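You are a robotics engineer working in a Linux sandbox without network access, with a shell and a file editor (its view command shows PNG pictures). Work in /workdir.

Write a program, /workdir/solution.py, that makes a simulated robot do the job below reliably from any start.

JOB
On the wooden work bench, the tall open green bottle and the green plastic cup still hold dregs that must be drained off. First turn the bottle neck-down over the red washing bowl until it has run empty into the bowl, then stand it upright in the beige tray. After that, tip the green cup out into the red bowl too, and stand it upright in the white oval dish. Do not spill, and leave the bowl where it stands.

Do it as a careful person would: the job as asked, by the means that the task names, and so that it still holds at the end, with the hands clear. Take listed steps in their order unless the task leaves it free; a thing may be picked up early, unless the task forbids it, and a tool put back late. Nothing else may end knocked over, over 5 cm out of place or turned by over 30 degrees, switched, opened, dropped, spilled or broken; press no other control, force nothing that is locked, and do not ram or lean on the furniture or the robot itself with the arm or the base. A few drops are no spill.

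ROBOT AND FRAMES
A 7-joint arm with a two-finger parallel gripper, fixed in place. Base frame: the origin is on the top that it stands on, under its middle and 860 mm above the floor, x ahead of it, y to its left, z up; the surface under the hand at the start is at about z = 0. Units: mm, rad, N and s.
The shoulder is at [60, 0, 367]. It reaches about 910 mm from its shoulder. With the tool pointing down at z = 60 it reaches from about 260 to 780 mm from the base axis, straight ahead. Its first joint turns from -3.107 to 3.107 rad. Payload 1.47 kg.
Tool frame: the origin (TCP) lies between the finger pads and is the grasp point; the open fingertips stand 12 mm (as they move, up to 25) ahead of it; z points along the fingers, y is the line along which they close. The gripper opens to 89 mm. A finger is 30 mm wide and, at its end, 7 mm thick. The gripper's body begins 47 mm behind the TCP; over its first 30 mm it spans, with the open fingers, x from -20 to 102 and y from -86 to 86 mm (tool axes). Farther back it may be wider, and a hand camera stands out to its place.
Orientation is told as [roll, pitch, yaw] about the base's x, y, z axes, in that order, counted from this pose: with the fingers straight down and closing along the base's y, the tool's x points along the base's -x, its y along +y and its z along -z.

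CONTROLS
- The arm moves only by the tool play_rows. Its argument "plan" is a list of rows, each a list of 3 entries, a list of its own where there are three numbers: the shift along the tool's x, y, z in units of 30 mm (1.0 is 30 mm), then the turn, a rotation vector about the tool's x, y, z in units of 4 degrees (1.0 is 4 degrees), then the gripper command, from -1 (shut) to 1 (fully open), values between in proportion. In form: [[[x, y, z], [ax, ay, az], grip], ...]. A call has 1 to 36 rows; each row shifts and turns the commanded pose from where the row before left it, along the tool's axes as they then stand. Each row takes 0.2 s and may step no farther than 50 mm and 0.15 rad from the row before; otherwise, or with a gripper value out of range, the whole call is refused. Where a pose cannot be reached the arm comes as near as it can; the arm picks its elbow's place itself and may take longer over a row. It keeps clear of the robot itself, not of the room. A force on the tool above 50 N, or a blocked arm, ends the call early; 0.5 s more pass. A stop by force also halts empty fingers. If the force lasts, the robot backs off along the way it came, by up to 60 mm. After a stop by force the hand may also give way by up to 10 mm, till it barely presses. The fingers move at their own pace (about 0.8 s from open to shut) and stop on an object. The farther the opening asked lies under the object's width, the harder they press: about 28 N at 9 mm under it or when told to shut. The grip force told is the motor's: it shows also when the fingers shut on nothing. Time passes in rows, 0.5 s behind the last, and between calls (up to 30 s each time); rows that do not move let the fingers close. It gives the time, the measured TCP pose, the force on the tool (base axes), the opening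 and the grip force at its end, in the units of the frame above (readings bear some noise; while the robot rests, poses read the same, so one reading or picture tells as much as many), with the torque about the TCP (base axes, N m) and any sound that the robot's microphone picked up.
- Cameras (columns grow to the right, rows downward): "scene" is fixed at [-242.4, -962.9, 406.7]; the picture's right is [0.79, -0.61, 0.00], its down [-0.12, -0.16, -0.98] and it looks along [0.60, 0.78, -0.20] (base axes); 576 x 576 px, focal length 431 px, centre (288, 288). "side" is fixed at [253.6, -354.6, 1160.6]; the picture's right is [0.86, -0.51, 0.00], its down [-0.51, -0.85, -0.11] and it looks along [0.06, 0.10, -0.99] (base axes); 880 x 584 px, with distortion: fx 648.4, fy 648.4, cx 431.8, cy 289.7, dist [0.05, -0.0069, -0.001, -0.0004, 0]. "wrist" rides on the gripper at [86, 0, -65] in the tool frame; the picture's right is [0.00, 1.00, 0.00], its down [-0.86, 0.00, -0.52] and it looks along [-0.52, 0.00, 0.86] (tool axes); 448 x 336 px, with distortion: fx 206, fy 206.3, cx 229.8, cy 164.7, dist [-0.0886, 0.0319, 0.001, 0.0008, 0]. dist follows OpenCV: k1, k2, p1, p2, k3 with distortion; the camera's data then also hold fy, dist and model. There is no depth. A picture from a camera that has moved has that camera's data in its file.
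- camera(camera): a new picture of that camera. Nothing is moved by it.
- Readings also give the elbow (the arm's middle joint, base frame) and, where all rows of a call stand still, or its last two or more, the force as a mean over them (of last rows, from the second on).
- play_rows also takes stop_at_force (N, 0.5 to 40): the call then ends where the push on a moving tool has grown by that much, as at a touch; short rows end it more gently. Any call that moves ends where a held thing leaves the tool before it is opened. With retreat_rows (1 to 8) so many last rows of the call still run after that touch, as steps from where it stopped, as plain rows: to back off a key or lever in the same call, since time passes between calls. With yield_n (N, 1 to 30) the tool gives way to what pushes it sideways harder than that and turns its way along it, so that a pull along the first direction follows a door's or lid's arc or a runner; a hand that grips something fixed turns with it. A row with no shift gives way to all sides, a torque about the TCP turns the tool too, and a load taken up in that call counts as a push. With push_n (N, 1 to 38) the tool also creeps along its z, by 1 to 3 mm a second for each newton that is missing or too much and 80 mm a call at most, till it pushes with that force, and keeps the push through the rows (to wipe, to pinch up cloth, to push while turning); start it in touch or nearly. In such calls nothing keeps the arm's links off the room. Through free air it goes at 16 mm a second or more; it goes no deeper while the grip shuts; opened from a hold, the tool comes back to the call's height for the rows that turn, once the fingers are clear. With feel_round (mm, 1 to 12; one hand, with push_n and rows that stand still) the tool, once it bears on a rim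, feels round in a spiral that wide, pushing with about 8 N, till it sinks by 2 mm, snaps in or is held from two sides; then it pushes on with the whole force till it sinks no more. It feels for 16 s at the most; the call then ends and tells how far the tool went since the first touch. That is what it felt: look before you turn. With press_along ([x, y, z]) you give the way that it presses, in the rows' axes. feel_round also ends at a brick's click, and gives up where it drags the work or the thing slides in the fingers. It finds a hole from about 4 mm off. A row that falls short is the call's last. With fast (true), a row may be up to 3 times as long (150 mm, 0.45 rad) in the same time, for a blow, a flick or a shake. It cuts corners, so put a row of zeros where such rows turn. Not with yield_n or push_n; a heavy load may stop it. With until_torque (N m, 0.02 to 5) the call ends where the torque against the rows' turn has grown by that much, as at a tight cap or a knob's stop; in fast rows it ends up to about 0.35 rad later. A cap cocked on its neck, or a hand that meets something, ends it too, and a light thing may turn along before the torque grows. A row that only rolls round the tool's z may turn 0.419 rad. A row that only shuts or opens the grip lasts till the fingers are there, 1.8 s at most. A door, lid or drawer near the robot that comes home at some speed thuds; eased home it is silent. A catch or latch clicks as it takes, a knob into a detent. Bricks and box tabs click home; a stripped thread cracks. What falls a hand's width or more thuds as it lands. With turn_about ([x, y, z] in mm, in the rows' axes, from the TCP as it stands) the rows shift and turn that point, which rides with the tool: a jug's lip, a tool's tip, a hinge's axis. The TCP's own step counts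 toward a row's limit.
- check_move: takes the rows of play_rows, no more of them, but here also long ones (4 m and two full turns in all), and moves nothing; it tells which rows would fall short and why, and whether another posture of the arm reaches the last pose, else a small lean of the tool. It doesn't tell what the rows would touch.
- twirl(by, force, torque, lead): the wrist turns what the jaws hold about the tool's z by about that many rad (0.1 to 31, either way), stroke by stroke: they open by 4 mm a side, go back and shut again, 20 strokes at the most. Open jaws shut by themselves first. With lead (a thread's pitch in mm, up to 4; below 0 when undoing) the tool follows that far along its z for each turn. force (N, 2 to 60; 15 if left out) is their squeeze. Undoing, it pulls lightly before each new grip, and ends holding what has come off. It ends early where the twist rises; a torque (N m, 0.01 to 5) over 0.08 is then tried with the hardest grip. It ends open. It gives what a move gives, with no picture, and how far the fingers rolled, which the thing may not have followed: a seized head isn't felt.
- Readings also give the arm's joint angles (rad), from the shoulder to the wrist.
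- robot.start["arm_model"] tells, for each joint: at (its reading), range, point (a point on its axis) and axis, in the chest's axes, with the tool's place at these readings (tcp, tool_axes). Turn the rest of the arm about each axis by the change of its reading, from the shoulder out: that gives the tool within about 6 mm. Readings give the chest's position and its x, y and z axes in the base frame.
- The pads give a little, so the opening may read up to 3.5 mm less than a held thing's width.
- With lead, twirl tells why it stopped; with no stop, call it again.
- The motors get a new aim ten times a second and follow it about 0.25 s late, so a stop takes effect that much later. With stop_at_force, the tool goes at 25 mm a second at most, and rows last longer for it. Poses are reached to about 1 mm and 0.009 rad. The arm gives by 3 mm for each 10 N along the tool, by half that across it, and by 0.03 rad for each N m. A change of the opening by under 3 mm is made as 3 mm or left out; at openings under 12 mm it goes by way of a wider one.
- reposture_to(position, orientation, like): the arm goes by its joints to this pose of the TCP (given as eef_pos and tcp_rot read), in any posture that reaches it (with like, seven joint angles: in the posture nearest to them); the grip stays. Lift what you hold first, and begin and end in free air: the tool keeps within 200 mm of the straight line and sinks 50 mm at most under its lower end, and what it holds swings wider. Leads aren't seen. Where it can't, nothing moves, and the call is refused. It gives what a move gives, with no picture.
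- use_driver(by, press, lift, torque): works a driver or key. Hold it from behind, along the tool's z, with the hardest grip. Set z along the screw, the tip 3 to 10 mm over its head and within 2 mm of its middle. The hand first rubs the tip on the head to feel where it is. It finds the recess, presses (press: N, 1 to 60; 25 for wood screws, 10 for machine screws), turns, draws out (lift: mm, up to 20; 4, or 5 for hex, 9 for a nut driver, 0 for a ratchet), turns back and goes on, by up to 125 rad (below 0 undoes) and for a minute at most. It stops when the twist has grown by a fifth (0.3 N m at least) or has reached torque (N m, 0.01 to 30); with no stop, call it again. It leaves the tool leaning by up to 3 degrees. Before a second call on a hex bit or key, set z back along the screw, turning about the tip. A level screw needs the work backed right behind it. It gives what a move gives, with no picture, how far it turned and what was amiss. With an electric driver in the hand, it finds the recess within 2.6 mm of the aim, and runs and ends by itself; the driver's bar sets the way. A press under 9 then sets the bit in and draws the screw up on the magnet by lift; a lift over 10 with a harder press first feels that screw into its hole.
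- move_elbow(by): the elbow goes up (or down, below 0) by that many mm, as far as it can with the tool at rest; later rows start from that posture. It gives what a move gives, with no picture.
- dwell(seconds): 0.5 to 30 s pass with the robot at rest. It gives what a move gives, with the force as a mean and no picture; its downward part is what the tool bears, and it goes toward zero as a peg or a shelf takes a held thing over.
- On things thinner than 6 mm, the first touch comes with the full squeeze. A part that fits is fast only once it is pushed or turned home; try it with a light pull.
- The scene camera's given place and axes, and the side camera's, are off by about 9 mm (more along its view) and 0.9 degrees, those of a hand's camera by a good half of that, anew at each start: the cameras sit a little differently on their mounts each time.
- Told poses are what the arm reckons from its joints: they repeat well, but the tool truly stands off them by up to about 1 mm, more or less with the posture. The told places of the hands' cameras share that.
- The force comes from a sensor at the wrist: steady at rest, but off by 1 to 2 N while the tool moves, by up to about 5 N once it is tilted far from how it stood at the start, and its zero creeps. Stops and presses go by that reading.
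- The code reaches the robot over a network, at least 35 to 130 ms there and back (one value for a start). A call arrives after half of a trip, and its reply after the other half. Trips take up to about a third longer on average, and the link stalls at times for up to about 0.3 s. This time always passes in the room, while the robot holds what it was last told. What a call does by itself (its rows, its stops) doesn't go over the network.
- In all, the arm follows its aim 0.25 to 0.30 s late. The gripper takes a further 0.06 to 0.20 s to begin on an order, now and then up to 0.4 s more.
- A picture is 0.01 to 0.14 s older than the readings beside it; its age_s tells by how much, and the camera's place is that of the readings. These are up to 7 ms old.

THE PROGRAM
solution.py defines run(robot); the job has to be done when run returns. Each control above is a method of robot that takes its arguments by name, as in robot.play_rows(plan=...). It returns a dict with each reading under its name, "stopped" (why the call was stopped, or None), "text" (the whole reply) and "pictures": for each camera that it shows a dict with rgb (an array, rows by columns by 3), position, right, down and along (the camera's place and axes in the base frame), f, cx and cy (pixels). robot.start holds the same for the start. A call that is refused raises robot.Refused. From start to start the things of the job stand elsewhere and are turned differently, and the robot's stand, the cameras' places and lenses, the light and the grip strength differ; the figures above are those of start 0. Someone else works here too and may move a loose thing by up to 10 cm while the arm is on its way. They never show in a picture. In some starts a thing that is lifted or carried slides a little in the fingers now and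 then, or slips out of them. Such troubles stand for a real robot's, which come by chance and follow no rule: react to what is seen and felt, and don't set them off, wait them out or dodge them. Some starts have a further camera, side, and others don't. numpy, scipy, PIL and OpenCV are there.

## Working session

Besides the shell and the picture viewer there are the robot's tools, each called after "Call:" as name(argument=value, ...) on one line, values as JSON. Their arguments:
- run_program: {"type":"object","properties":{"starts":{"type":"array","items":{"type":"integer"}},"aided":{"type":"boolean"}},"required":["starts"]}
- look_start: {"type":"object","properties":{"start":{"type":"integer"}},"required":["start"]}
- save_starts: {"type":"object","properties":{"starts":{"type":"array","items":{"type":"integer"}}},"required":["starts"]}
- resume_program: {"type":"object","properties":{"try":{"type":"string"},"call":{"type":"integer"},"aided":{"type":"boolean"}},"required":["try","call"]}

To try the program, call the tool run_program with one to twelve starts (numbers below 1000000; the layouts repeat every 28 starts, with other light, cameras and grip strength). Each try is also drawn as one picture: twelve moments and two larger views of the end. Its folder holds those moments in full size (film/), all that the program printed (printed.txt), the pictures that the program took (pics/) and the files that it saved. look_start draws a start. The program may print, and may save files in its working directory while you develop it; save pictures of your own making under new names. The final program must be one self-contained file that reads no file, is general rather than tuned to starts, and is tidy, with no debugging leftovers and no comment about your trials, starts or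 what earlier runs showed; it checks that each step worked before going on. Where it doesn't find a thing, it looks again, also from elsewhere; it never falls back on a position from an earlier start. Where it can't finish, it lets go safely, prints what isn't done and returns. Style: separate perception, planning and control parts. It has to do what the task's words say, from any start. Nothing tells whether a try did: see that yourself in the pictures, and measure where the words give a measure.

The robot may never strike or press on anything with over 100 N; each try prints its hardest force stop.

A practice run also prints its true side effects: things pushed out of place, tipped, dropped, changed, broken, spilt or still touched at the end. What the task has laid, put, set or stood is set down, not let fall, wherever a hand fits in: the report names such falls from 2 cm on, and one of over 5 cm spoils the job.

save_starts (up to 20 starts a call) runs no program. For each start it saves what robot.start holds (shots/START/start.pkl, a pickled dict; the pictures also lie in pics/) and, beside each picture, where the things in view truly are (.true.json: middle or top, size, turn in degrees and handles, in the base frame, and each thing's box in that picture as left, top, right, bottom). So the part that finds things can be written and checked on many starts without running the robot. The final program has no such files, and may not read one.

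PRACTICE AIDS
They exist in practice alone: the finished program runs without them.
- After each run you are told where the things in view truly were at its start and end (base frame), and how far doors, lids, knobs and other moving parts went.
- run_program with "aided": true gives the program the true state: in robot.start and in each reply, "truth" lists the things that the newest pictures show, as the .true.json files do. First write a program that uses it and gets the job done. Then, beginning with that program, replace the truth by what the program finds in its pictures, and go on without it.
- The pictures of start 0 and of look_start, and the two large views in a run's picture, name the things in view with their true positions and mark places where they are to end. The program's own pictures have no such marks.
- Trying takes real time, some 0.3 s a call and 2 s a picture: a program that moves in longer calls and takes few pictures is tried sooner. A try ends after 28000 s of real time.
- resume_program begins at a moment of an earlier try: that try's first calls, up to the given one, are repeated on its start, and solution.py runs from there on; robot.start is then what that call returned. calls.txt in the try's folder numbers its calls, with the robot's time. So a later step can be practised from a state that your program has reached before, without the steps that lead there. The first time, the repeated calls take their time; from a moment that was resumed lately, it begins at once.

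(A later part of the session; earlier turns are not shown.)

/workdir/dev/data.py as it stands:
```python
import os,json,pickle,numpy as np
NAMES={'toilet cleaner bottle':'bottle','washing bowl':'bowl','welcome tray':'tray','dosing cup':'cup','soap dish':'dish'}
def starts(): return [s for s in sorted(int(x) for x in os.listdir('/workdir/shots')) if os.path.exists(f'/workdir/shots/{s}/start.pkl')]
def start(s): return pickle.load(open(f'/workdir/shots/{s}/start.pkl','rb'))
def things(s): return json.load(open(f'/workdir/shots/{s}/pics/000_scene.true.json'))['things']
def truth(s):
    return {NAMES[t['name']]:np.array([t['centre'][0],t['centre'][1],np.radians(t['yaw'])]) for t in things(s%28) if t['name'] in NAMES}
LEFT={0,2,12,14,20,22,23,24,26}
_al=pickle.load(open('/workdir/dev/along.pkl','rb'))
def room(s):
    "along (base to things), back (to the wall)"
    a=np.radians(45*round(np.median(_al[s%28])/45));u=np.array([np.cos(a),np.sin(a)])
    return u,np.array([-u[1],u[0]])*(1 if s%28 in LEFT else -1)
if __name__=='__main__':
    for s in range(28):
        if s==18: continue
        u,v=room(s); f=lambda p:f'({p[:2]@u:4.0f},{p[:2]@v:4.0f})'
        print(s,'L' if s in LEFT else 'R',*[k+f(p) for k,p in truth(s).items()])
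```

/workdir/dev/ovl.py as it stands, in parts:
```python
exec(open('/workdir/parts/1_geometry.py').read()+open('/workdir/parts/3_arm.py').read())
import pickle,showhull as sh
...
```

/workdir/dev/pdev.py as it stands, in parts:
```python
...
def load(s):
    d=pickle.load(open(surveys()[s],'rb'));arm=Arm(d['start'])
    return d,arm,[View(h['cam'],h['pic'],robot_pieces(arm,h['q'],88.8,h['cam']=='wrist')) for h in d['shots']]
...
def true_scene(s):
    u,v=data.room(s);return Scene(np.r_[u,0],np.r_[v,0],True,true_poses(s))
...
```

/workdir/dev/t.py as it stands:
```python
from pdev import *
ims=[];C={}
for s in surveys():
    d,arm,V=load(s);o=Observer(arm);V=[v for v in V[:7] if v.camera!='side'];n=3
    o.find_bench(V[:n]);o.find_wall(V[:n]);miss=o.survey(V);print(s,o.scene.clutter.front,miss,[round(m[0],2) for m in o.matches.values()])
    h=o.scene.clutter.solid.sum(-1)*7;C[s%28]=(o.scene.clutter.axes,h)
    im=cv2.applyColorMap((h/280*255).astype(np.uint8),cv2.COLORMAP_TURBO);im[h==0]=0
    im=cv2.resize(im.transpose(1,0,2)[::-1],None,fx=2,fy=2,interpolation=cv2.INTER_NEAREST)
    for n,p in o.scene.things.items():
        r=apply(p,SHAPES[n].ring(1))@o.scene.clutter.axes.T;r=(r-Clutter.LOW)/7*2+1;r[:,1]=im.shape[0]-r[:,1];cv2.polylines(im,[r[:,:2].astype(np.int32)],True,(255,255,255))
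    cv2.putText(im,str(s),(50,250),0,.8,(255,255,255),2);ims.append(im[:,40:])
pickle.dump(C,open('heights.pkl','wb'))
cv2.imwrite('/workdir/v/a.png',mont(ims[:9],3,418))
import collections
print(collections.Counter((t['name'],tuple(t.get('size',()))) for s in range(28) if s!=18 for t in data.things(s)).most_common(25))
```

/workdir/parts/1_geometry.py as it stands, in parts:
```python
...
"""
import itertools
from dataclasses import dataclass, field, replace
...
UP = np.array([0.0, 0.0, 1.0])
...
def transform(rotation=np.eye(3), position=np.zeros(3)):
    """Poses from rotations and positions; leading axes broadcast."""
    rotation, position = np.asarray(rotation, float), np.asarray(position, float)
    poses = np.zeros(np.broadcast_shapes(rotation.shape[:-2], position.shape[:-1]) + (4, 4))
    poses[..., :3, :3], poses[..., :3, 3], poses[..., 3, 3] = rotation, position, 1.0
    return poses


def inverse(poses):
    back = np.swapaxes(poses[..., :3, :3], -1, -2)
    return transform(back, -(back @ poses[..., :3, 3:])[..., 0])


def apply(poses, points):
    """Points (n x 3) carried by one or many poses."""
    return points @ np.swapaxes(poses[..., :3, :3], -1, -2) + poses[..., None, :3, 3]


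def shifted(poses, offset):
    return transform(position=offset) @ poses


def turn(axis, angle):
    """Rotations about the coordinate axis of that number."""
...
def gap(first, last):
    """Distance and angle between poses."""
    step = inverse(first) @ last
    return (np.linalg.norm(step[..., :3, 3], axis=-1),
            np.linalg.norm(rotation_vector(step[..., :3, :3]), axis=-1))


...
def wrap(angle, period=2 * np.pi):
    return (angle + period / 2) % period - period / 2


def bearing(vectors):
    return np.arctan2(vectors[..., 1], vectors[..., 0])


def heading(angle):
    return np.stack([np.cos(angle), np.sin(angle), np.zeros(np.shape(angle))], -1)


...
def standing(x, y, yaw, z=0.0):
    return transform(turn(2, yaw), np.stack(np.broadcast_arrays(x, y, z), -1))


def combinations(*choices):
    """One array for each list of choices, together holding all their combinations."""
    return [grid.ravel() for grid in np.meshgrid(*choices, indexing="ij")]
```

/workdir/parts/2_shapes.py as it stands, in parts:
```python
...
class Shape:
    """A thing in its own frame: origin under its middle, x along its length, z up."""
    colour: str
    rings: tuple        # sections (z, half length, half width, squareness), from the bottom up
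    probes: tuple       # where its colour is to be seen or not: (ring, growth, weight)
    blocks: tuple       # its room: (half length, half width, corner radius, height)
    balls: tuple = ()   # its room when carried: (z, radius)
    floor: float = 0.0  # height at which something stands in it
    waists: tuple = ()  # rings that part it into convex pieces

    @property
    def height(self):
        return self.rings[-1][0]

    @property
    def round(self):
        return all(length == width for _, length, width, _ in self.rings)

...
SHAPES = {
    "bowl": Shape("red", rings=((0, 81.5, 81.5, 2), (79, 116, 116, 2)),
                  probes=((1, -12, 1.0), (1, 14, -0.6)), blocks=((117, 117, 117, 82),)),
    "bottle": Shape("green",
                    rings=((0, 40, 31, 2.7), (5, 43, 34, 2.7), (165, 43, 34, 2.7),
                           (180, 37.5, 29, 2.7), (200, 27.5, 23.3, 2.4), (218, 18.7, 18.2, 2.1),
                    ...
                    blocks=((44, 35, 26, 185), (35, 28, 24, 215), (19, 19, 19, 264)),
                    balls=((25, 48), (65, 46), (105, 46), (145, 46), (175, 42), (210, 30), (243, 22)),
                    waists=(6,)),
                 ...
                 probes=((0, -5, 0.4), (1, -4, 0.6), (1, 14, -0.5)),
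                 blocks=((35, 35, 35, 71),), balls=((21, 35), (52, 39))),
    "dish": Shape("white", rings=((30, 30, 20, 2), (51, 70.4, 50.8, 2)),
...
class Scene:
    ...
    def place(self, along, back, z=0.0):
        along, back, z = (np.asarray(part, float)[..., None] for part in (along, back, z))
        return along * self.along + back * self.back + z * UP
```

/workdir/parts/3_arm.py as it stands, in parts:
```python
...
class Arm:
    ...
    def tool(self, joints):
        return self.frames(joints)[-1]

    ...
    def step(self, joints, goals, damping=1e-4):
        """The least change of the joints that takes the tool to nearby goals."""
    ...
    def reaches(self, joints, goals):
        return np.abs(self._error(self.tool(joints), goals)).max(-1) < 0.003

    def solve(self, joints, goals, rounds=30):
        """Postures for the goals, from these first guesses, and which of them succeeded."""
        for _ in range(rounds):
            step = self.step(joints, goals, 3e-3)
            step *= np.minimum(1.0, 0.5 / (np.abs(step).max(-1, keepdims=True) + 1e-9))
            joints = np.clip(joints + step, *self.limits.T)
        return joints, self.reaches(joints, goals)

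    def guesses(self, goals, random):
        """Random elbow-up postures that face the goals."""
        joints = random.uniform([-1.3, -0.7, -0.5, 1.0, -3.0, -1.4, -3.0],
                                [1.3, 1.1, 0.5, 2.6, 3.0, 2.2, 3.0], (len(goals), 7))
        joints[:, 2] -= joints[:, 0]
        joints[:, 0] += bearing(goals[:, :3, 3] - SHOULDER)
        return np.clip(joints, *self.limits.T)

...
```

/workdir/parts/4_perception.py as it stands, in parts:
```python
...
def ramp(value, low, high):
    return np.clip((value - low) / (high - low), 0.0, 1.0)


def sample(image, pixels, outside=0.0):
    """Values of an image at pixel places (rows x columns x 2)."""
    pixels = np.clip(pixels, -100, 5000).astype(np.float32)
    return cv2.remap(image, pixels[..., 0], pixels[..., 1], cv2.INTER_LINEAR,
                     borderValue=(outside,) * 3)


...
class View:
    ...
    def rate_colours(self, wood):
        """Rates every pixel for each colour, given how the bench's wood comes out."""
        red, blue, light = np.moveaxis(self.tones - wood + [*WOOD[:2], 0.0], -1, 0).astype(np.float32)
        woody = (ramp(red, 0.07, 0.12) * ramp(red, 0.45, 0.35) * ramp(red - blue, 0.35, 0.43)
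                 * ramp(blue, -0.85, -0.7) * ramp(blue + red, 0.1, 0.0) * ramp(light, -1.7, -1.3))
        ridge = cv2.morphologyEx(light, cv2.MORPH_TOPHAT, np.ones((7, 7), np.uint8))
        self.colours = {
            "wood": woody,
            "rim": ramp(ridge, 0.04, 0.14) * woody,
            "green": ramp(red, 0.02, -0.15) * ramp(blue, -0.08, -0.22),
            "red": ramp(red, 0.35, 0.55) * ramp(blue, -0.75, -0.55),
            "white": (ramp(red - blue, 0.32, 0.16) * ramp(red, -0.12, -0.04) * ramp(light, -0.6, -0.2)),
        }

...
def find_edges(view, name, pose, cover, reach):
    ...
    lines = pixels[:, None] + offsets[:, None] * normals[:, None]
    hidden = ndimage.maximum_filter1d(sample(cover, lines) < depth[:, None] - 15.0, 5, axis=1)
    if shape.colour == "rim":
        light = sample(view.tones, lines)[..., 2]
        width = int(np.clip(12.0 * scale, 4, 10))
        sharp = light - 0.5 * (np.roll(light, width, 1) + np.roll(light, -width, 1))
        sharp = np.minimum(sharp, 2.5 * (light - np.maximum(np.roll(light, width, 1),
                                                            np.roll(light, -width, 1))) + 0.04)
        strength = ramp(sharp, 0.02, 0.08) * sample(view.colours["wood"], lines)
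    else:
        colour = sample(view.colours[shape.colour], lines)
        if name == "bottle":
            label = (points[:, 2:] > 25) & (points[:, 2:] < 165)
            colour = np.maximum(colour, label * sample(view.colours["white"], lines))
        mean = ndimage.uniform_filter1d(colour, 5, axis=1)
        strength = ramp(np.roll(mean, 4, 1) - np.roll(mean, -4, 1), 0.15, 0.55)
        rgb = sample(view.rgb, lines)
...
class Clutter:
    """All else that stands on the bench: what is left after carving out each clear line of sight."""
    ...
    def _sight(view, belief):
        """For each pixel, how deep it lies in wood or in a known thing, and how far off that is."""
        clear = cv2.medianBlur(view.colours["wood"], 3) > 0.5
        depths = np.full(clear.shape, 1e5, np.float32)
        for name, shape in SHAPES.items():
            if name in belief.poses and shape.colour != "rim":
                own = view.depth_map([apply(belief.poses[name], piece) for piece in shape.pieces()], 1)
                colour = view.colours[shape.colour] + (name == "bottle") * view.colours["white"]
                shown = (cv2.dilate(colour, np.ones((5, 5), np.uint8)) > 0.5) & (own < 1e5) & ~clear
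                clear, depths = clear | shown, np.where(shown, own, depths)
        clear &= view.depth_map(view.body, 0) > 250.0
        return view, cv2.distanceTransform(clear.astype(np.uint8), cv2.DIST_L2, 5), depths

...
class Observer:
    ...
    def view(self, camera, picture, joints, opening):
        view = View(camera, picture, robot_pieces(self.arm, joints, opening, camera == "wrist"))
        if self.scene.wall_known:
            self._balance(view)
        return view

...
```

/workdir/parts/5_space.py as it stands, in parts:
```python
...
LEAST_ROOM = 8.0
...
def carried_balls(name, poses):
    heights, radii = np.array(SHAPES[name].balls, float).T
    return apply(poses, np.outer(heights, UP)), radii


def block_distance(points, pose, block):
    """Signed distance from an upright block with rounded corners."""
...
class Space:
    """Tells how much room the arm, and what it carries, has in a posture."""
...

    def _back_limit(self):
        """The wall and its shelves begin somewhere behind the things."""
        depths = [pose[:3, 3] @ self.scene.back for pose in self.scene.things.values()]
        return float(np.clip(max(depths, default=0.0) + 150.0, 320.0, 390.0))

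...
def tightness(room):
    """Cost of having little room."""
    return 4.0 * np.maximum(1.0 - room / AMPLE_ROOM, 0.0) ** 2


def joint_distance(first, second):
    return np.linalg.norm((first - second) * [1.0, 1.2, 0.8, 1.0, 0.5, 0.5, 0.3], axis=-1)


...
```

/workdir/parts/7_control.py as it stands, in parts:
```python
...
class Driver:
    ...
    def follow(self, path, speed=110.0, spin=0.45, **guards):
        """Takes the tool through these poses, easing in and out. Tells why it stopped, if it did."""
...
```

View /workdir/v/a.png

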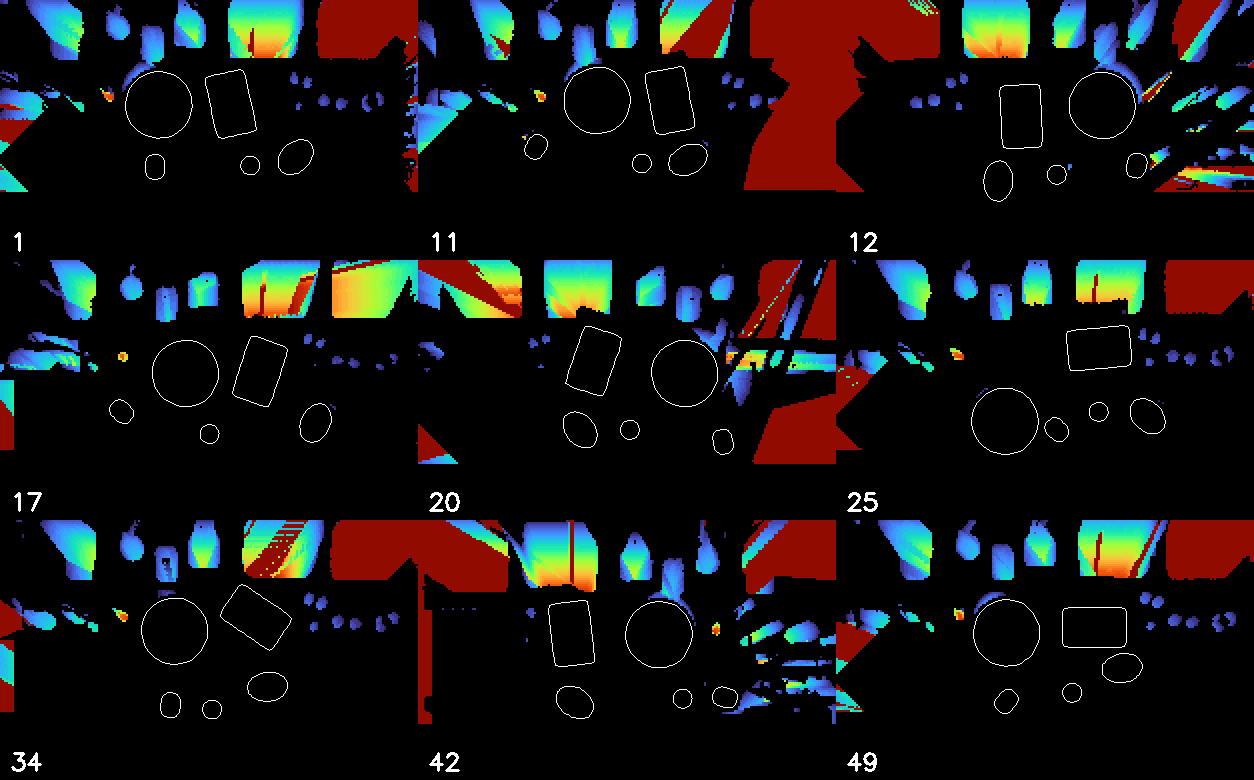

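```bash
cd /workdir; python - <<'E'
s=open('parts/4_perception.py').read()
a=s.index('        woody = (');b=s.index('            "green":')
s=s[:a]+'''        brown = (ramp(red, 0.06, 0.11) * ramp(red, 0.45, 0.35) * ramp(blue, -0.85, -0.7)
                 * ramp(blue + red, 0.1, 0.0) * ramp(light, -1.7, -1.3))
        ridge = cv2.morphologyEx(light, cv2.MORPH_TOPHAT, np.ones((7, 7), np.uint8))
        self.colours = {
            "wood": brown * ramp(red - blue, 0.3, 0.44),
            "beige": brown * ramp(red - blue, 0.22, 0.32),
            "rim": brown * ramp(red - blue, 0.22, 0.32) * ramp(ridge, 0.04, 0.14),
'''+s[b:]
s=s.replace('''sample(view.colours["wood"], lines)''','''sample(view.colours["beige"], lines)''')
s=s.replace('''cv2.medianBlur(view.colours["wood"], 3) > 0.5''','''cv2.medianBlur(view.colours["wood"], 3) > 0.35''')
open('parts/4_perception.py','w').write(s)
E
cat > parts/6_plan.py <<'E'
# ======================================================================================
# Planning: the job's movements
# ======================================================================================

@dataclass(frozen=True)
class Grasps:
    """A family of grasps. The hand comes from the side, fingers pitched down, camera on top."""
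    width: float
    height: float    # of the grasp point
    short: float     # how far the grasp point stays short of the thing's axis
    pitches: tuple
    bearings: tuple  # against the thing's length
    run_up: float


BODY_GRASPS = {
    "bottle": Grasps(68.0, 146.0, 6.0, (0.0, 0.17, 0.33),
                     tuple(end + off for end in (0, np.pi) for off in (-0.25, -0.12, 0, 0.12, 0.25)), 90.0),
    "cup": Grasps(63.0, 48.0, 3.0, (0.45, 0.62, 0.8, 0.98), tuple(np.arange(24) * np.pi / 12), 80.0),
}
NECK_GRASPS = Grasps(29.0, 254.0, 4.0, (0.35, 0.7, 1.05, 1.4), tuple(np.arange(18) * np.pi / 9), 65.0)
EMPTYING_TILTS = {"bottle": (2.85, 2.6), "cup": (2.15, 1.95)}
FLOWING_TILT = {"bottle": 1.45, "cup": 0.9}
DESTINATIONS = {"bottle": "tray", "cup": "dish"}
HOVER = 22.0  # a thing is lowered by feel from this height above its place


def line(first, last, count):
    """Poses along straight lines (many at once), without their beginnings."""
    part = np.linspace(0.0, 1.0, count + 1)[1:, None]
    spin = Rotation.from_matrix(np.swapaxes(first[:, :3, :3], -1, -2) @ last[:, :3, :3]).as_rotvec()
    turns = Rotation.from_rotvec((part * spin[:, None]).reshape(-1, 3)).as_matrix()
    return transform(first[:, None, :3, :3] @ turns.reshape(len(first), count, 3, 3),
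                     first[:, None, :3, 3] + part * (last - first)[:, None, :3, 3])


def arc(first, last, count):
    """Like a line, but curving round the arm's column."""
    def about_column(angles):
        return standing(*SHOULDER[:2], angles) @ standing(*-SHOULDER[:2], 0.0)

    swing = wrap(bearing(last[:, :3, 3] - SHOULDER) - bearing(first[:, :3, 3] - SHOULDER))
    return (about_column(np.outer(swing, np.linspace(0.0, 1.0, count + 1)[1:]))
            @ line(first, about_column(-swing) @ last, count))


def at_height(poses, heights):
    poses = poses.copy()
    poses[..., 2, 3] = heights
    return poses


class Options:
    """Many ways of doing the job, as arrays with one entry for each way."""

    def __init__(self, **arrays):
        self.__dict__.update(arrays)

    def __len__(self):
        return len(self.cost)

    def pick(self, index):
        return Options(**{key: array[index] for key, array in vars(self).items()})

    def branch(self, **choices):
        """Each way with each combination of these further choices."""
        index, *values = combinations(np.arange(len(self)), *choices.values())
        return Options(**{**vars(self.pick(index)), **dict(zip(choices, values))})

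    def cheapest(self, count, *kinds):
        """The cheapest ways, taking turns between ways that differ in `kinds`."""
        order = np.argsort(self.cost)
        if kinds and len(self):
            kind = np.unique(np.c_[kinds].round(1), axis=0, return_inverse=True)[1].ravel()[order]
            by_kind = np.argsort(kind, kind="stable")
            rank = np.empty(len(order))
            rank[by_kind] = np.arange(len(order)) - np.searchsorted(kind[by_kind], kind[by_kind])
            order = order[np.argsort(self.cost[order] + 1.5 * rank)]
        return self.pick(order[:count])


class Planner:
    """Searches for ways to take, empty and set down a thing that the arm can follow."""

    def __init__(self, space, random):
        self.space, self.arm, self.scene, self.random = space, space.arm, space.scene, random

    @staticmethod
    def from_posture(joints, **more):
        return Options(joints=np.atleast_2d(joints), cost=np.zeros(len(np.atleast_2d(joints))), **more)

    def _trace(self, ways, stage, path, touched=None, carried=None, least=LEAST_ROOM):
        """Those ways whose tool can follow their path, at its end. The path is kept as `stage`."""
        arm, joints, alive = self.arm, ways.joints, np.arange(len(ways))
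        trail = np.zeros(path.shape[:2] + (7,))
        effort, slack = np.zeros(len(ways)), np.full(len(ways), np.inf)
        before = arm.tool(joints)
        for k in range(path.shape[1]):
            goals = path[alive, k]
            moved = joints + arm.step(joints, goals)
            moved += arm.step(moved, goals)
            distance, angle = gap(before, goals)
            change = np.abs(moved - joints).max(-1)
            gearing = change / (distance / 150.0 + angle + 0.01)
            effort[alive] += 0.25 * change * np.maximum(gearing, 1.0)
            slack[alive] = np.minimum(slack[alive], arm.slack(moved))
            trail[alive, k] = moved
            good = (slack[alive] > np.minimum(arm.slack(ways.joints[alive]) - 0.03, 0.0))
            good &= (gearing < 4.0) & arm.reaches(moved, goals)
            alive, joints, before = alive[good], moved[good], goals[good]
        room = np.full(len(ways), np.inf)
        for k in reversed(range(path.shape[1])):
            room[alive] = np.minimum(room[alive], self.space.room(
                trail[alive, k], touched, carried, ways.grip[alive] if carried else None))
            alive = alive[room[alive] > least]
        cost = ways.cost + effort + tightness(room) + 12.0 * np.maximum(0.3 - slack, 0.0) ** 2 / 0.3
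        return Options(**{**vars(ways), "joints": trail[:, -1], "cost": cost, stage: path}).pick(alive)

    def _with_grasps(self, ways, name, grasps):
        ways = ways.branch(grasp_bearing=grasps.bearings, pitch=grasps.pitches)
        hand = transform(turn(2, ways.grasp_bearing)) @ transform(
            turn(1, ways.pitch) @ FINGERS_SIDEWAYS, [-grasps.short, 0.0, grasps.height])
        ways.grip = inverse(hand)
        ways.grasp = ways.place @ hand
        ways.ready = ways.grasp @ transform(position=-grasps.run_up * UP)
        ways.over = shifted(ways.ready, (self.HOVER_HEIGHT - ways.ready[:, 2, 3:]).clip(40.0) * UP)
        if grasps is BODY_GRASPS["bottle"]:
            ways.cost = ways.cost + 25.0 * wrap(ways.grasp_bearing, np.pi) ** 2
        return ways

    HOVER_HEIGHT = 290.0

    def approach(self, name, grasps, joints, places=None, tries=12):
        """Ways to the grasp from any posture above it, or the same for places it might stand at."""
        places = self.scene.things[name][None] if places is None else places
        ways = Options(place=places, cost=np.zeros(len(places)))
        ways = self._with_grasps(ways, name, grasps).branch(attempt=np.arange(tries))
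        ways = ways.pick(np.linalg.norm(ways.grasp[:, :3, 3] - 170.0 * ways.grasp[:, :3, 2] - SHOULDER, axis=1) < 790.0)
        ways.joints, reached = self.arm.solve(self.arm.guesses(ways.ready, self.random), ways.ready)
        ways = ways.pick(reached & (self.arm.slack(ways.joints) > 0.05))
        ways = self._trace(ways, "descend", line(ways.ready, ways.over, 6))
        ways.posture, ways.cost = ways.joints, 25.0 * (grasps is BODY_GRASPS["bottle"]) * wrap(ways.grasp_bearing, np.pi) ** 2
        ways.cost = ways.cost + 0.25 * joint_distance(joints, ways.posture)
        return self._close_in(ways, name, ways.over)

    def approach_from(self, name, grasps, joints):
        """Ways to the grasp that go on from the present posture."""
        ways = self.from_posture(joints, place=self.scene.things[name][None])
        ways = self._with_grasps(ways, name, grasps)
        here = self.arm.tool(ways.joints)
        distance, angle = gap(here, ways.ready)
        ways.cost = ways.cost + 2.0 * angle
        near = (distance < 400.0) & (angle < 0.8)
        return self._close_in(ways.pick(near), name, here[near])

    def _close_in(self, ways, name, first):
        ways = self._trace(ways, "descend", line(first, ways.ready, 7))
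        return self._trace(ways, "reach", line(ways.ready, ways.grasp, 3), touched=name, least=4.0)

    def _carry(self, ways, stage, name, goals, levels, least=LEAST_ROOM):
        """Up, over and down to where the thing has these poses, its foot at one of these levels."""
        ways.goal = goals
        ways = ways.branch(level=levels)
        first, last = self.arm.tool(ways.joints), ways.goal @ inverse(ways.grip)
        foot = (first @ ways.grip)[:, 2, 3]
        level = np.maximum(ways.level, np.minimum(foot, ways.goal[:, 2, 3]))
        ways.cost = ways.cost + 0.003 * level
        up = shifted(first, np.maximum(level - foot, 0.0)[:, None] * UP)
        down = shifted(last, np.maximum(level - ways.goal[:, 2, 3], 0.0)[:, None] * UP)
        path = np.concatenate([line(first, up, 3), arc(up, down, 12), line(down, last, 3)], 1)
        return self._trace(ways, stage, path, carried=name, least=least)

    def lift(self, ways, name, height=60.0):
        first = self.arm.tool(ways.joints)
        return self._trace(ways, "lift", line(first, shifted(first, height * UP), 2), touched=name, least=3.0)

    def _tilting(self, ways, name):
        """Paths that tip the thing with its lip over the bowl, as low as the hand allows."""
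        shape, bowl = SHAPES[name], self.scene.things["bowl"]
        facing = bearing(inverse(ways.grip)[:, :3, 2])
        tilts = np.outer(ways.tilt, np.linspace(0.0, 1.0, 17))
        lip_way = (ways.azimuth + ways.side)[:, None]
        poses = transform(turn(2, lip_way) @ turn(1, tilts) @ turn(2, -(facing + ways.side))[:, None])
        lips = shape.rings[-1][1] * heading(facing + ways.side) + shape.height * UP
        aim = bowl[:3, 3] - (15.0 + ways.inset[:, None, None]) * heading(lip_way)
        poses = shifted(poses, aim - apply(poses, lips[:, None, None])[:, :, 0])
        tools = poses @ inverse(ways.grip)[:, None]
        hand = self.arm.links == HAND
        balls, radii = apply(tools, self.arm.centres[hand]), self.arm.radii[hand]
        own, own_radii = carried_balls(name, poses)
        lowest = np.minimum((balls[..., 2] - radii).min(-1), (own[..., 2] - own_radii).min(-1))
        rise = bowl[2, 3] + SHAPES["bowl"].height + 22.0 + ways.extra[:, None] - lowest
        beside = np.linalg.norm((balls - aim[:, :, None])[..., :2], axis=-1) - radii
        wet = (beside < 8.0) & (balls[..., 2] < aim[:, :, None, 2]) & (tilts > FLOWING_TILT[name])[..., None]
        return shifted(tools, rise[..., None] * UP), rise, wet.any((1, 2))

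    def pour(self, ways, name, count):
        """Ways on to the bowl, through the tipping and back upright."""
        toward = bearing(self.scene.things["bowl"][:3, 3] - SHOULDER)
        ways = ways.branch(azimuth=toward + np.arange(-7, 8) * 0.3, tilt=EMPTYING_TILTS[name],
                           side=np.radians([-110, -90, -70, -50, 50, 70, 90, 110]),
                           extra=(0.0, 30.0, 65.0), inset=(0.0,))
        hand = self.arm.tool(ways.joints)
        swing = wrap(ways.azimuth - toward - bearing(hand[:, :3, 2]) + bearing(hand[:, :3, 3] - SHOULDER))
        ways.cost = ways.cost + 0.04 * ways.extra + 4.0 * (EMPTYING_TILTS[name][0] - ways.tilt)
        ways = ways.pick(np.argsort(ways.cost + 0.8 * np.abs(swing) + self.random.gumbel(size=len(ways)) * -1.5)[:count])
        path, lip_heights, wet = self._tilting(ways, name)
        ways.tipping, ways.cost = path, ways.cost + 0.02 * (lip_heights[:, -7:].mean(1) - 130.0)
        ways = ways.pick(~wet)
        ways = self._carry(ways, "carry", name, ways.tipping[:, 0] @ ways.grip, (120.0, 270.0))
        ways.upright = ways.joints
        ways = self._trace(ways, "tipping", ways.tipping, carried=name)
        ways.joints = ways.upright
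        return ways

    def set_down(self, ways, name, places, levels=(110.0, 280.0), base=None):
        """Ways on to one of these places (x, y, z, cost), and back from the thing standing there."""
        ways = ways.branch(spot=np.arange(len(places)), leaving=np.arange(-7, 8) * 0.26)
        spots = places[ways.spot]
        yaws = bearing(spots[:, :3] - SHOULDER) + ways.leaving - bearing(inverse(ways.grip)[:, :3, 2])
        ways.cost = ways.cost + spots[:, 3]
        ways.end = standing(spots[:, 0], spots[:, 1], yaws, spots[:, 2])
        ways = self._carry(ways, "transfer", name, shifted(ways.end, (HOVER + 30.0) * UP), levels)
        first, last = self.arm.tool(ways.joints), ways.end @ inverse(ways.grip)
        away = last @ transform(position=-75.0 * UP)
        with self.space.ignoring(name):
            ways = self._trace(ways, "lower", line(first, last, 2), least=3.0)
            last = ways.end @ inverse(ways.grip)
            away = last @ transform(position=-75.0 * UP)
            return self._trace(ways, "retreat", np.concatenate(
                [line(last, away, 2), line(away, shifted(away, 110.0 * UP), 3)], 1), least=3.0)

    def places(self, name):
        """Where in its destination the thing may stand."""
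        base = DESTINATIONS[name]
        offsets = np.array([0.0, -30.0, 30.0] if base == "tray" else [0.0])
        spots = apply(self.scene.things[base], np.outer(offsets, [1, 0, 0]) + SHAPES[base].floor * UP)
        return np.c_[spots, np.abs(offsets) / 40.0]

    def whole(self, ways, name, effort=1):
        """The ways from a grasp that go through to the end."""
        ways = self.lift(ways.cheapest(60 * effort, ways.grasp_bearing, ways.pitch), name)
        self.counts = [len(ways)]
        ways = self.pour(ways, name, 2500 * effort)
        self.counts.append(len(ways))
        ways = ways.cheapest(30 * effort, ways.grasp_bearing, ways.pitch, ways.posture[:, 4].round() if hasattr(ways, "posture") else ways.pitch)
        return self.set_down(ways, name, self.places(name))
E
python - <<'E'
s=open('/workdir/parts/5_space.py').read()
s=s.replace('''    def _back_limit(self):''','''    @contextlib.contextmanager
    def ignoring(self, name):
        things = self.scene.things
        self.scene.things = {key: pose for key, pose in things.items() if key != name}
        try:
            yield
        finally:
            self.scene.things = things

    def _back_limit(self):''')
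open('/workdir/parts/5_space.py','w').write(s)
s=open('/workdir/parts/1_geometry.py').read()
s=s.replace('import itertools','import contextlib\nimport itertools');open('/workdir/parts/1_geometry.py','w').write(s)
E
cat > dev/plandev.py <<'E'
from pdev import *
H=pickle.load(open('/workdir/dev/heights.pkl','rb'))
def tooth(s):
    for k in [x for x in data.starts() if x%28==s%28]:
        for f in glob.glob(f'/workdir/shots/{k}/pics/*.true.json'):
            for t in data.json.load(open(f))['things']:
                if t['name']=='guest shower gel bottle': return np.array(t['centre'],float)
def fake_scene(s):
    sc=true_scene(s);c=Clutter.__new__(Clutter);c.axes=np.array([sc.along,sc.back,UP])
    ref=42 if s%28 in data.LEFT else 49;r=true_scene(ref)
    off=(c.axes@tooth(s)-np.array([r.along,r.back,UP])@tooth(ref))[:2]/7
    h=ndimage.shift(H[ref%28][1],off,order=0,mode='nearest')
    a,b=np.meshgrid(np.arange(-350,1250,7.),np.arange(-350,560,7.),indexing='ij');g=sc.place(a,b,3.)
    for n,p in sc.things.items(): h[block_distance(g,p,SHAPES[n].blocks[0])<14]=0
    h[(b<110)&(a>-100)]=0
    c.solid=Clutter.LEVELS<h[...,None];c.field=(7*ndimage.distance_transform_edt(~c.solid)).astype(np.float32);sc.clutter=c
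    return sc
def setup(s):
    st=data.start(s);arm=Arm(st);sc=fake_scene(s);return Planner(Space(arm,sc),np.random.default_rng(0)),np.array(st['joint angles'])
def tell(w):
    b=w.cheapest(1).pick(0)
    return f"cost {b.cost:.1f} gb {np.degrees(b.grasp_bearing):.0f} p {np.degrees(b.pitch):.0f} side {np.degrees(b.side):.0f} tilt {np.degrees(b.tilt):.0f} extra {b.extra:.0f} spot {b.spot} lv {b.leaving:.1f}"
def one(s):
    P,q=setup(s);out=f'{s:2d}'
    for n in ('bottle','cup'):
        t=time.time();w=P.approach(n,BODY_GRASPS[n],q);k=len(w);P.counts=[]
        if k: w=P.whole(w,n)
        out+=f" | {n[0]} {k} {P.counts} {len(w)} {time.time()-t:.0f}s "+(tell(w) if len(w) else 'NONE')
        P.scene.things['bottle']=standing(*(w.cheapest(1).end[0,:2,3] if len(w) and n=='bottle' else P.scene.things['tray'][:2,3]),0.)
    return out
if __name__=='__main__':
    import multiprocessing as mp
    with mp.Pool(2) as p:
        for o in p.imap(one,[int(a) for a in sys.argv[1:]] or [s for s in range(28) if s!=18]): print(o,flush=True)
E
cd dev; python t.py >/dev/null; export OMP_NUM_THREADS=1 OPENBLAS_NUM_THREADS=1; time python plandev.py
```

```text
multiprocessing.pool.RemoteTraceback: 
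"""
Traceback (most recent call last):
  File "/workdir/dev/plandev.py", line 24, in one
    P,q=setup(s);out=f'{s:2d}'
        ~~~~~^^^
  File "/workdir/dev/plandev.py", line 19, in setup
    st=data.start(s);arm=Arm(st);sc=fake_scene(s);return Planner(Space(arm,sc),np.random.default_rng(0)),np.array(st['joint angles'])
                                    ~~~~~~~~~~^^^
  File "/workdir/dev/plandev.py", line 11, in fake_scene
    off=(c.axes@tooth(s)-np.array([r.along,r.back,UP])@tooth(ref))[:2]/7
                         ~~~~~~~~~~~~~~~~~~~~~~~~~~~~~^~~~~~~~~~~
ValueError: matmul: Input operand 1 does not have enough dimensions (has 0, gufunc core with signature (n?,k),(k,m?)->(n?,m?) requires 1)
"""

The above exception was the direct cause of the following exception:

Traceback (most recent call last):
  File "/workdir/dev/plandev.py", line 34, in <module>
    for o in p.imap(one,[int(a) for a in sys.argv[1:]] or [s for s in range(28) if s!=18]): print(o,flush=True)
             ~~~~~~^^^^^^^^^^^^^^^^^^^^^^^^^^^^^^^^^^^^^^^^^^^^^^^^^^^^^^^^^^^^^^^^^^^^^^^
ValueError: matmul: Input operand 1 does not have enough dimensions (has 0, gufunc core with signature (n?,k),(k,m?)->(n?,m?) requires 1)

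real	0m0.398s
user	0m0.358s
sys	0m0.040s
```

```bash
cd /workdir/dev; python - <<'E'
from plandev import *
for s in range(28):
    if s==18: continue
    sc=true_scene(s);R={}
    for k in [x for x in data.starts() if x%28==s%28]:
        for f in glob.glob(f'/workdir/shots/{k}/pics/*.true.json'):
            for t in data.json.load(open(f))['things']:
                if t['name'] in('guest shower gel bottle','electric toothbrush','guest shampoo bottle'): c=np.array(t['centre'],float);R.setdefault(t['name'][:14],set()).add((int(c@sc.along),int(c@sc.back)))
    print(s,R)
E
```

```text
0 {'guest shampoo ': {(523, 506), (564, 505), (485, 504), (484, 463), (564, 465), (525, 464)}, 'guest shower g': {(639, 462)}}
1 {}
2 {}
3 {'electric tooth': {(219, 219)}, 'guest shower g': {(369, 511), (328, 512), (410, 512)}, 'guest shampoo ': {(524, 514), (485, 514)}}
4 {'guest shower g': {(328, 512)}, 'electric tooth': {(219, 219)}, 'guest shampoo ': {(565, 513), (524, 514), (485, 514)}}
5 {'guest shower g': {(369, 511), (328, 512), (410, 512)}, 'electric tooth': {(219, 219)}, 'guest shampoo ': {(485, 514)}}
6 {'electric tooth': {(220, 220)}}
7 {'guest shampoo ': {(565, 513), (524, 514), (485, 514)}, 'guest shower g': {(369, 511), (410, 512)}, 'electric tooth': {(219, 219)}}
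8 {'guest shower g': {(328, 512), (410, 512)}, 'electric tooth': {(219, 219)}, 'guest shampoo ': {(524, 514), (485, 514)}}
9 {}
10 {'guest shower g': {(369, 511), (328, 512), (410, 512)}}
11 {'guest shampoo ': {(120, 179)}, 'guest shower g': {(60, 210)}, 'electric tooth': {(219, 219)}}
12 {}
13 {}
14 {}
15 {'guest shower g': {(328, 512), (369, 511), (410, 512)}, 'guest shampoo ': {(485, 514)}, 'electric tooth': {(219, 219)}}
16 {'guest shampoo ': {(565, 513), (524, 514), (485, 514)}, 'guest shower g': {(369, 511), (410, 512)}}
17 {'guest shower g': {(408, 557), (409, 556), (370, 554), (369, 512), (411, 512), (330, 556), (329, 513)}, 'guest shampoo ': {(485, 515), (565, 514), (525, 515)}}
19 {'electric tooth': {(219, 219)}, 'guest shower g': {(328, 512), (369, 511), (410, 512)}, 'guest shampoo ': {(120, 179)}}
20 {'guest shampoo ': {(534, 513)}}
21 {}
22 {'guest shampoo ': {(575, 514), (535, 513), (536, 554)}}
23 {'guest shampoo ': {(536, 554), (615, 515), (575, 514), (574, 557), (535, 513)}}
24 {'guest shampoo ': {(614, 515), (575, 514), (574, 557), (535, 554), (534, 513)}, 'guest shower g': {(688, 511)}}
25 {'electric tooth': {(219, 219)}, 'guest shower g': {(328, 512), (369, 511), (410, 512)}, 'guest shampoo ': {(524, 514), (485, 514)}}
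26 {'guest shampoo ': {(575, 514), (534, 513)}}
27 {'electric tooth': {(219, 219)}, 'guest shower g': {(410, 512)}, 'guest shampoo ': {(524, 514), (485, 514)}}
```

```bash
cd /workdir/dev; python - <<'E'
s=open('plandev.py').read()
s=s.replace("off=(c.axes@tooth(s)-np.array([r.along,r.back,UP])@tooth(ref))[:2]/7","off=(7,7) if s%28 in (12,20,22,23,24,26) else (0,0)")
open('plandev.py','w').write(s)
E
export OMP_NUM_THREADS=1 OPENBLAS_NUM_THREADS=1; time python plandev.py 2>&1 | tail -30
```

```text
 0 | b 0 [] 0 0s NONE | c 254 [60, 20] 0 1s NONE
 1 | b 10 [10, 116] 0 2s NONE | c 192 [59, 13] 32 1s cost 11.8 gb 150 p 46 side 50 tilt 112 extra 0 spot 0 lv -0.8
 2 | b 38 [38, 229] 0 3s NONE | c 169 [60, 11] 62 1s cost 9.8 gb 105 p 56 side -50 tilt 123 extra 30 spot 0 lv 1.6
 3 | b 21 [20, 0] 0 1s NONE | c 118 [60, 146] 326 1s cost 8.6 gb 90 p 26 side 50 tilt 123 extra 30 spot 0 lv -1.0
 4 | b 43 [43, 56] 0 1s NONE | c 301 [60, 41] 0 1s NONE
 5 | b 32 [31, 1] 0 1s NONE | c 196 [60, 160] 223 1s cost 8.7 gb 195 p 36 side 50 tilt 123 extra 30 spot 0 lv -0.5
 6 | b 63 [60, 397] 0 2s NONE | c 343 [60, 55] 344 1s cost 9.9 gb 300 p 56 side -50 tilt 112 extra 0 spot 0 lv 0.8
 7 | b 16 [16, 12] 0 1s NONE | c 224 [60, 66] 91 1s cost 9.5 gb 150 p 26 side 50 tilt 123 extra 30 spot 0 lv -0.3
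 8 | b 47 [47, 382] 0 3s NONE | c 209 [60, 95] 245 1s cost 8.8 gb 165 p 36 side 50 tilt 123 extra 0 spot 0 lv -0.8
 9 | b 40 [40, 109] 0 1s NONE | c 147 [60, 86] 273 1s cost 9.4 gb 165 p 26 side 50 tilt 123 extra 30 spot 0 lv -1.0
10 | b 30 [30, 38] 0 1s NONE | c 144 [60, 36] 272 1s cost 9.9 gb 180 p 46 side 50 tilt 112 extra 0 spot 0 lv -0.8
11 | b 0 [] 0 0s NONE | c 275 [60, 36] 230 1s cost 10.6 gb 255 p 56 side -50 tilt 123 extra 0 spot 0 lv -0.3
12 | b 0 [] 0 0s NONE | c 237 [60, 30] 173 1s cost 9.4 gb 345 p 56 side -50 tilt 112 extra 0 spot 0 lv -1.8
13 | b 44 [44, 673] 0 3s NONE | c 257 [60, 52] 147 1s cost 9.6 gb 90 p 26 side 50 tilt 123 extra 30 spot 0 lv -0.5
14 | b 57 [57, 152] 0 2s NONE | c 223 [60, 61] 129 1s cost 9.4 gb 210 p 56 side -50 tilt 123 extra 0 spot 0 lv -1.8
15 | b 1 [1, 0] 0 0s NONE | c 185 [60, 48] 395 1s cost 9.6 gb 60 p 56 side -50 tilt 112 extra 0 spot 0 lv 0.8
16 | b 14 [14, 15] 0 1s NONE | c 155 [60, 65] 379 1s cost 8.8 gb 270 p 36 side 50 tilt 123 extra 30 spot 0 lv -0.8
17 | b 40 [40, 292] 0 2s NONE | c 265 [60, 42] 28 1s cost 10.8 gb 135 p 26 side 50 tilt 112 extra 30 spot 0 lv -0.5
19 | b 7 [7, 491] 0 3s NONE | c 218 [60, 54] 183 1s cost 10.1 gb 270 p 36 side 50 tilt 123 extra 0 spot 0 lv -0.5
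20 | b 0 [] 0 0s NONE | c 263 [60, 50] 262 1s cost 8.6 gb 255 p 56 side -50 tilt 123 extra 30 spot 0 lv -1.8
21 | b 22 [22, 2] 0 1s NONE | c 208 [60, 65] 197 1s cost 8.7 gb 30 p 46 side 50 tilt 123 extra 0 spot 0 lv -0.8
22 | b 55 [55, 125] 0 2s NONE | c 161 [60, 3] 13 1s cost 11.3 gb 75 p 46 side 50 tilt 112 extra 0 spot 0 lv 1.8
23 | b 62 [60, 302] 0 2s NONE | c 304 [59, 30] 130 1s cost 9.2 gb 285 p 56 side -50 tilt 123 extra 0 spot 0 lv 1.8
24 | b 45 [45, 189] 0 2s NONE | c 247 [60, 78] 310 1s cost 8.3 gb 300 p 56 side -50 tilt 123 extra 30 spot 0 lv -1.6
25 | b 33 [33, 101] 0 2s NONE | c 216 [60, 167] 26 1s cost 9.3 gb 195 p 46 side -50 tilt 123 extra 0 spot 0 lv 0.0
26 | b 10 [10, 134] 0 1s NONE | c 187 [60, 26] 94 1s cost 10.2 gb 150 p 46 side 50 tilt 112 extra 0 spot 0 lv 1.8
27 | b 8 [8, 359] 0 3s NONE | c 212 [59, 21] 20 1s cost 11.7 gb 225 p 46 side 50 tilt 112 extra 30 spot 0 lv -0.3
real	0m37.760s
user	1m9.402s
sys	0m2.796s
```

```bash
cd /workdir; python - <<'E'
s=open('parts/2_shapes.py').read()
s=s.replace("balls=((25, 48), (65, 46), (105, 46), (145, 46), (175, 42), (210, 30), (243, 22)),",
'''balls=((23, 14, 16, 22), (23, -14, 16, 22), (-23, 14, 16, 22), (-23, -14, 16, 22),
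                           (0, 0, 55, 45), (0, 0, 90, 45), (0, 0, 125, 45), (0, 0, 160, 44),
                           (0, 0, 200, 31), (0, 0, 236, 20)),''')
s=s.replace("balls=((21, 35), (52, 39))),",'''
                 balls=((0, 0, 25, 33), (16, 16, 60, 16), (16, -16, 60, 16), (-16, 16, 60, 16),
                        (-16, -16, 60, 16), (0, 0, 48, 35))),''').replace("71),), \n","71),),\n")
s=s.replace("its room when carried: (z, radius)","its room when carried: (x, y, z, radius)")
open('parts/2_shapes.py','w').write(s)
s=open('parts/5_space.py').read()
s=s.replace('''    heights, radii = np.array(SHAPES[name].balls, float).T
    return apply(poses, np.outer(heights, UP)), radii''','''    balls = np.array(SHAPES[name].balls, float)
    return apply(poses, balls[:, :3]), balls[:, 3]''')
open('parts/5_space.py','w').write(s)
E
cd dev; cat > t.py <<'E'
from plandev import *
old=Planner._trace
def tr(self,ways,stage,path,*a,**k):
    r=old(self,ways,stage,path,*a,**k);k2=dict(k);k2['least']=-1e3;r2=old(self,ways,stage,path,*a,**k2)
    print(f'{stage} {len(ways)}>{len(r2)}>{len(r)}',end='; ');return r
Planner._trace=tr
for s in map(int,sys.argv[1:]): print(one(s));print()
E
export OMP_NUM_THREADS=1 OPENBLAS_NUM_THREADS=1; python t.py 3 4 5 15 21 11
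```

```text
descend 79>67>25; descend 25>25>21; reach 21>21>21; lift 21>21>20; carry 5000>2494>171; tipping 171>93>0; transfer 0>0>0; lower 0>0>0; retreat 0>0>0; descend 500>409>268; descend 268>264>198; reach 198>191>118; lift 60>60>60; carry 1216>829>770; tipping 770>314>142; transfer 900>340>339; lower 339>331>331; retreat 331>326>326;  3 | b 21 [20, 0] 0 3s NONE | c 118 [60, 142] 326 2s cost 7.9 gb 90 p 26 side 50 tilt 123 extra 30 spot 0 lv -1.0

descend 92>76>54; descend 54>54>48; reach 48>48>43; lift 43>43>43; carry 5000>2165>618; tipping 618>247>58; transfer 2700>705>597; lower 597>530>530; retreat 530>519>506; descend 467>394>373; descend 373>368>313; reach 313>309>301; lift 60>60>60; carry 1232>760>649; tipping 649>122>41; transfer 900>62>48; lower 48>38>38; retreat 38>0>0;  4 | b 43 [43, 58] 506 4s cost 6.2 gb 180 p 19 side 70 tilt 163 extra 30 spot 0 lv -0.8 | c 301 [60, 41] 0 2s NONE

descend 111>108>42; descend 42>42>37; reach 37>34>32; lift 32>32>31; carry 5000>1960>507; tipping 507>175>1; transfer 90>27>5; lower 5>5>5; retreat 5>5>5; descend 427>363>261; descend 261>253>210; reach 210>202>196; lift 60>60>60; carry 1230>691>630; tipping 630>236>156; transfer 900>244>241; lower 241>241>241; retreat 241>222>222;  5 | b 32 [31, 1] 5 3s cost 12.5 gb 180 p 19 side -50 tilt 149 extra 65 spot 0 lv 0.5 | c 196 [60, 156] 222 2s cost 8.1 gb 195 p 36 side 50 tilt 123 extra 30 spot 0 lv -0.5

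descend 23>10>2; descend 2>2>2; reach 2>1>1; lift 1>1>1; carry 1440>546>0; tipping 0>0>0; transfer 0>0>0; lower 0>0>0; retreat 0>0>0; descend 447>373>240; descend 240>236>202; reach 202>194>185; lift 60>60>60; carry 1192>765>488; tipping 488>217>48; transfer 900>395>394; lower 394>375>375; retreat 375>366>363; 15 | b 1 [1, 0] 0 1s NONE | c 185 [60, 48] 363 2s cost 9.4 gb 60 p 56 side -50 tilt 112 extra 0 spot 0 lv 0.8

descend 103>97>28; descend 28>28>25; reach 25>23>22; lift 22>22>22; carry 5000>2585>110; tipping 110>50>2; transfer 180>66>66; lower 66>64>64; retreat 64>62>62; descend 393>359>253; descend 253>250>235; reach 235>230>208; lift 60>60>60; carry 1230>682>512; tipping 512>213>65; transfer 900>301>217; lower 217>213>204; retreat 204>199>192; 21 | b 22 [22, 2] 62 3s cost 14.7 gb -7 p 19 side 110 tilt 163 extra 65 spot 0 lv -1.0 | c 208 [60, 65] 192 2s cost 8.5 gb 30 p 46 side 50 tilt 123 extra 0 spot 0 lv -0.5

descend 107>89>0; descend 0>0>0; reach 0>0>0; descend 425>372>352; descend 352>343>294; reach 294>279>275; lift 60>60>60; carry 1206>796>649; tipping 649>121>33; transfer 900>357>254; lower 254>246>240; retreat 240>230>230; 11 | b 0 [] 0 0s NONE | c 275 [60, 33] 230 2s cost 10.2 gb 255 p 56 side 50 tilt 123 extra 30 spot 0 lv -0.5
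```

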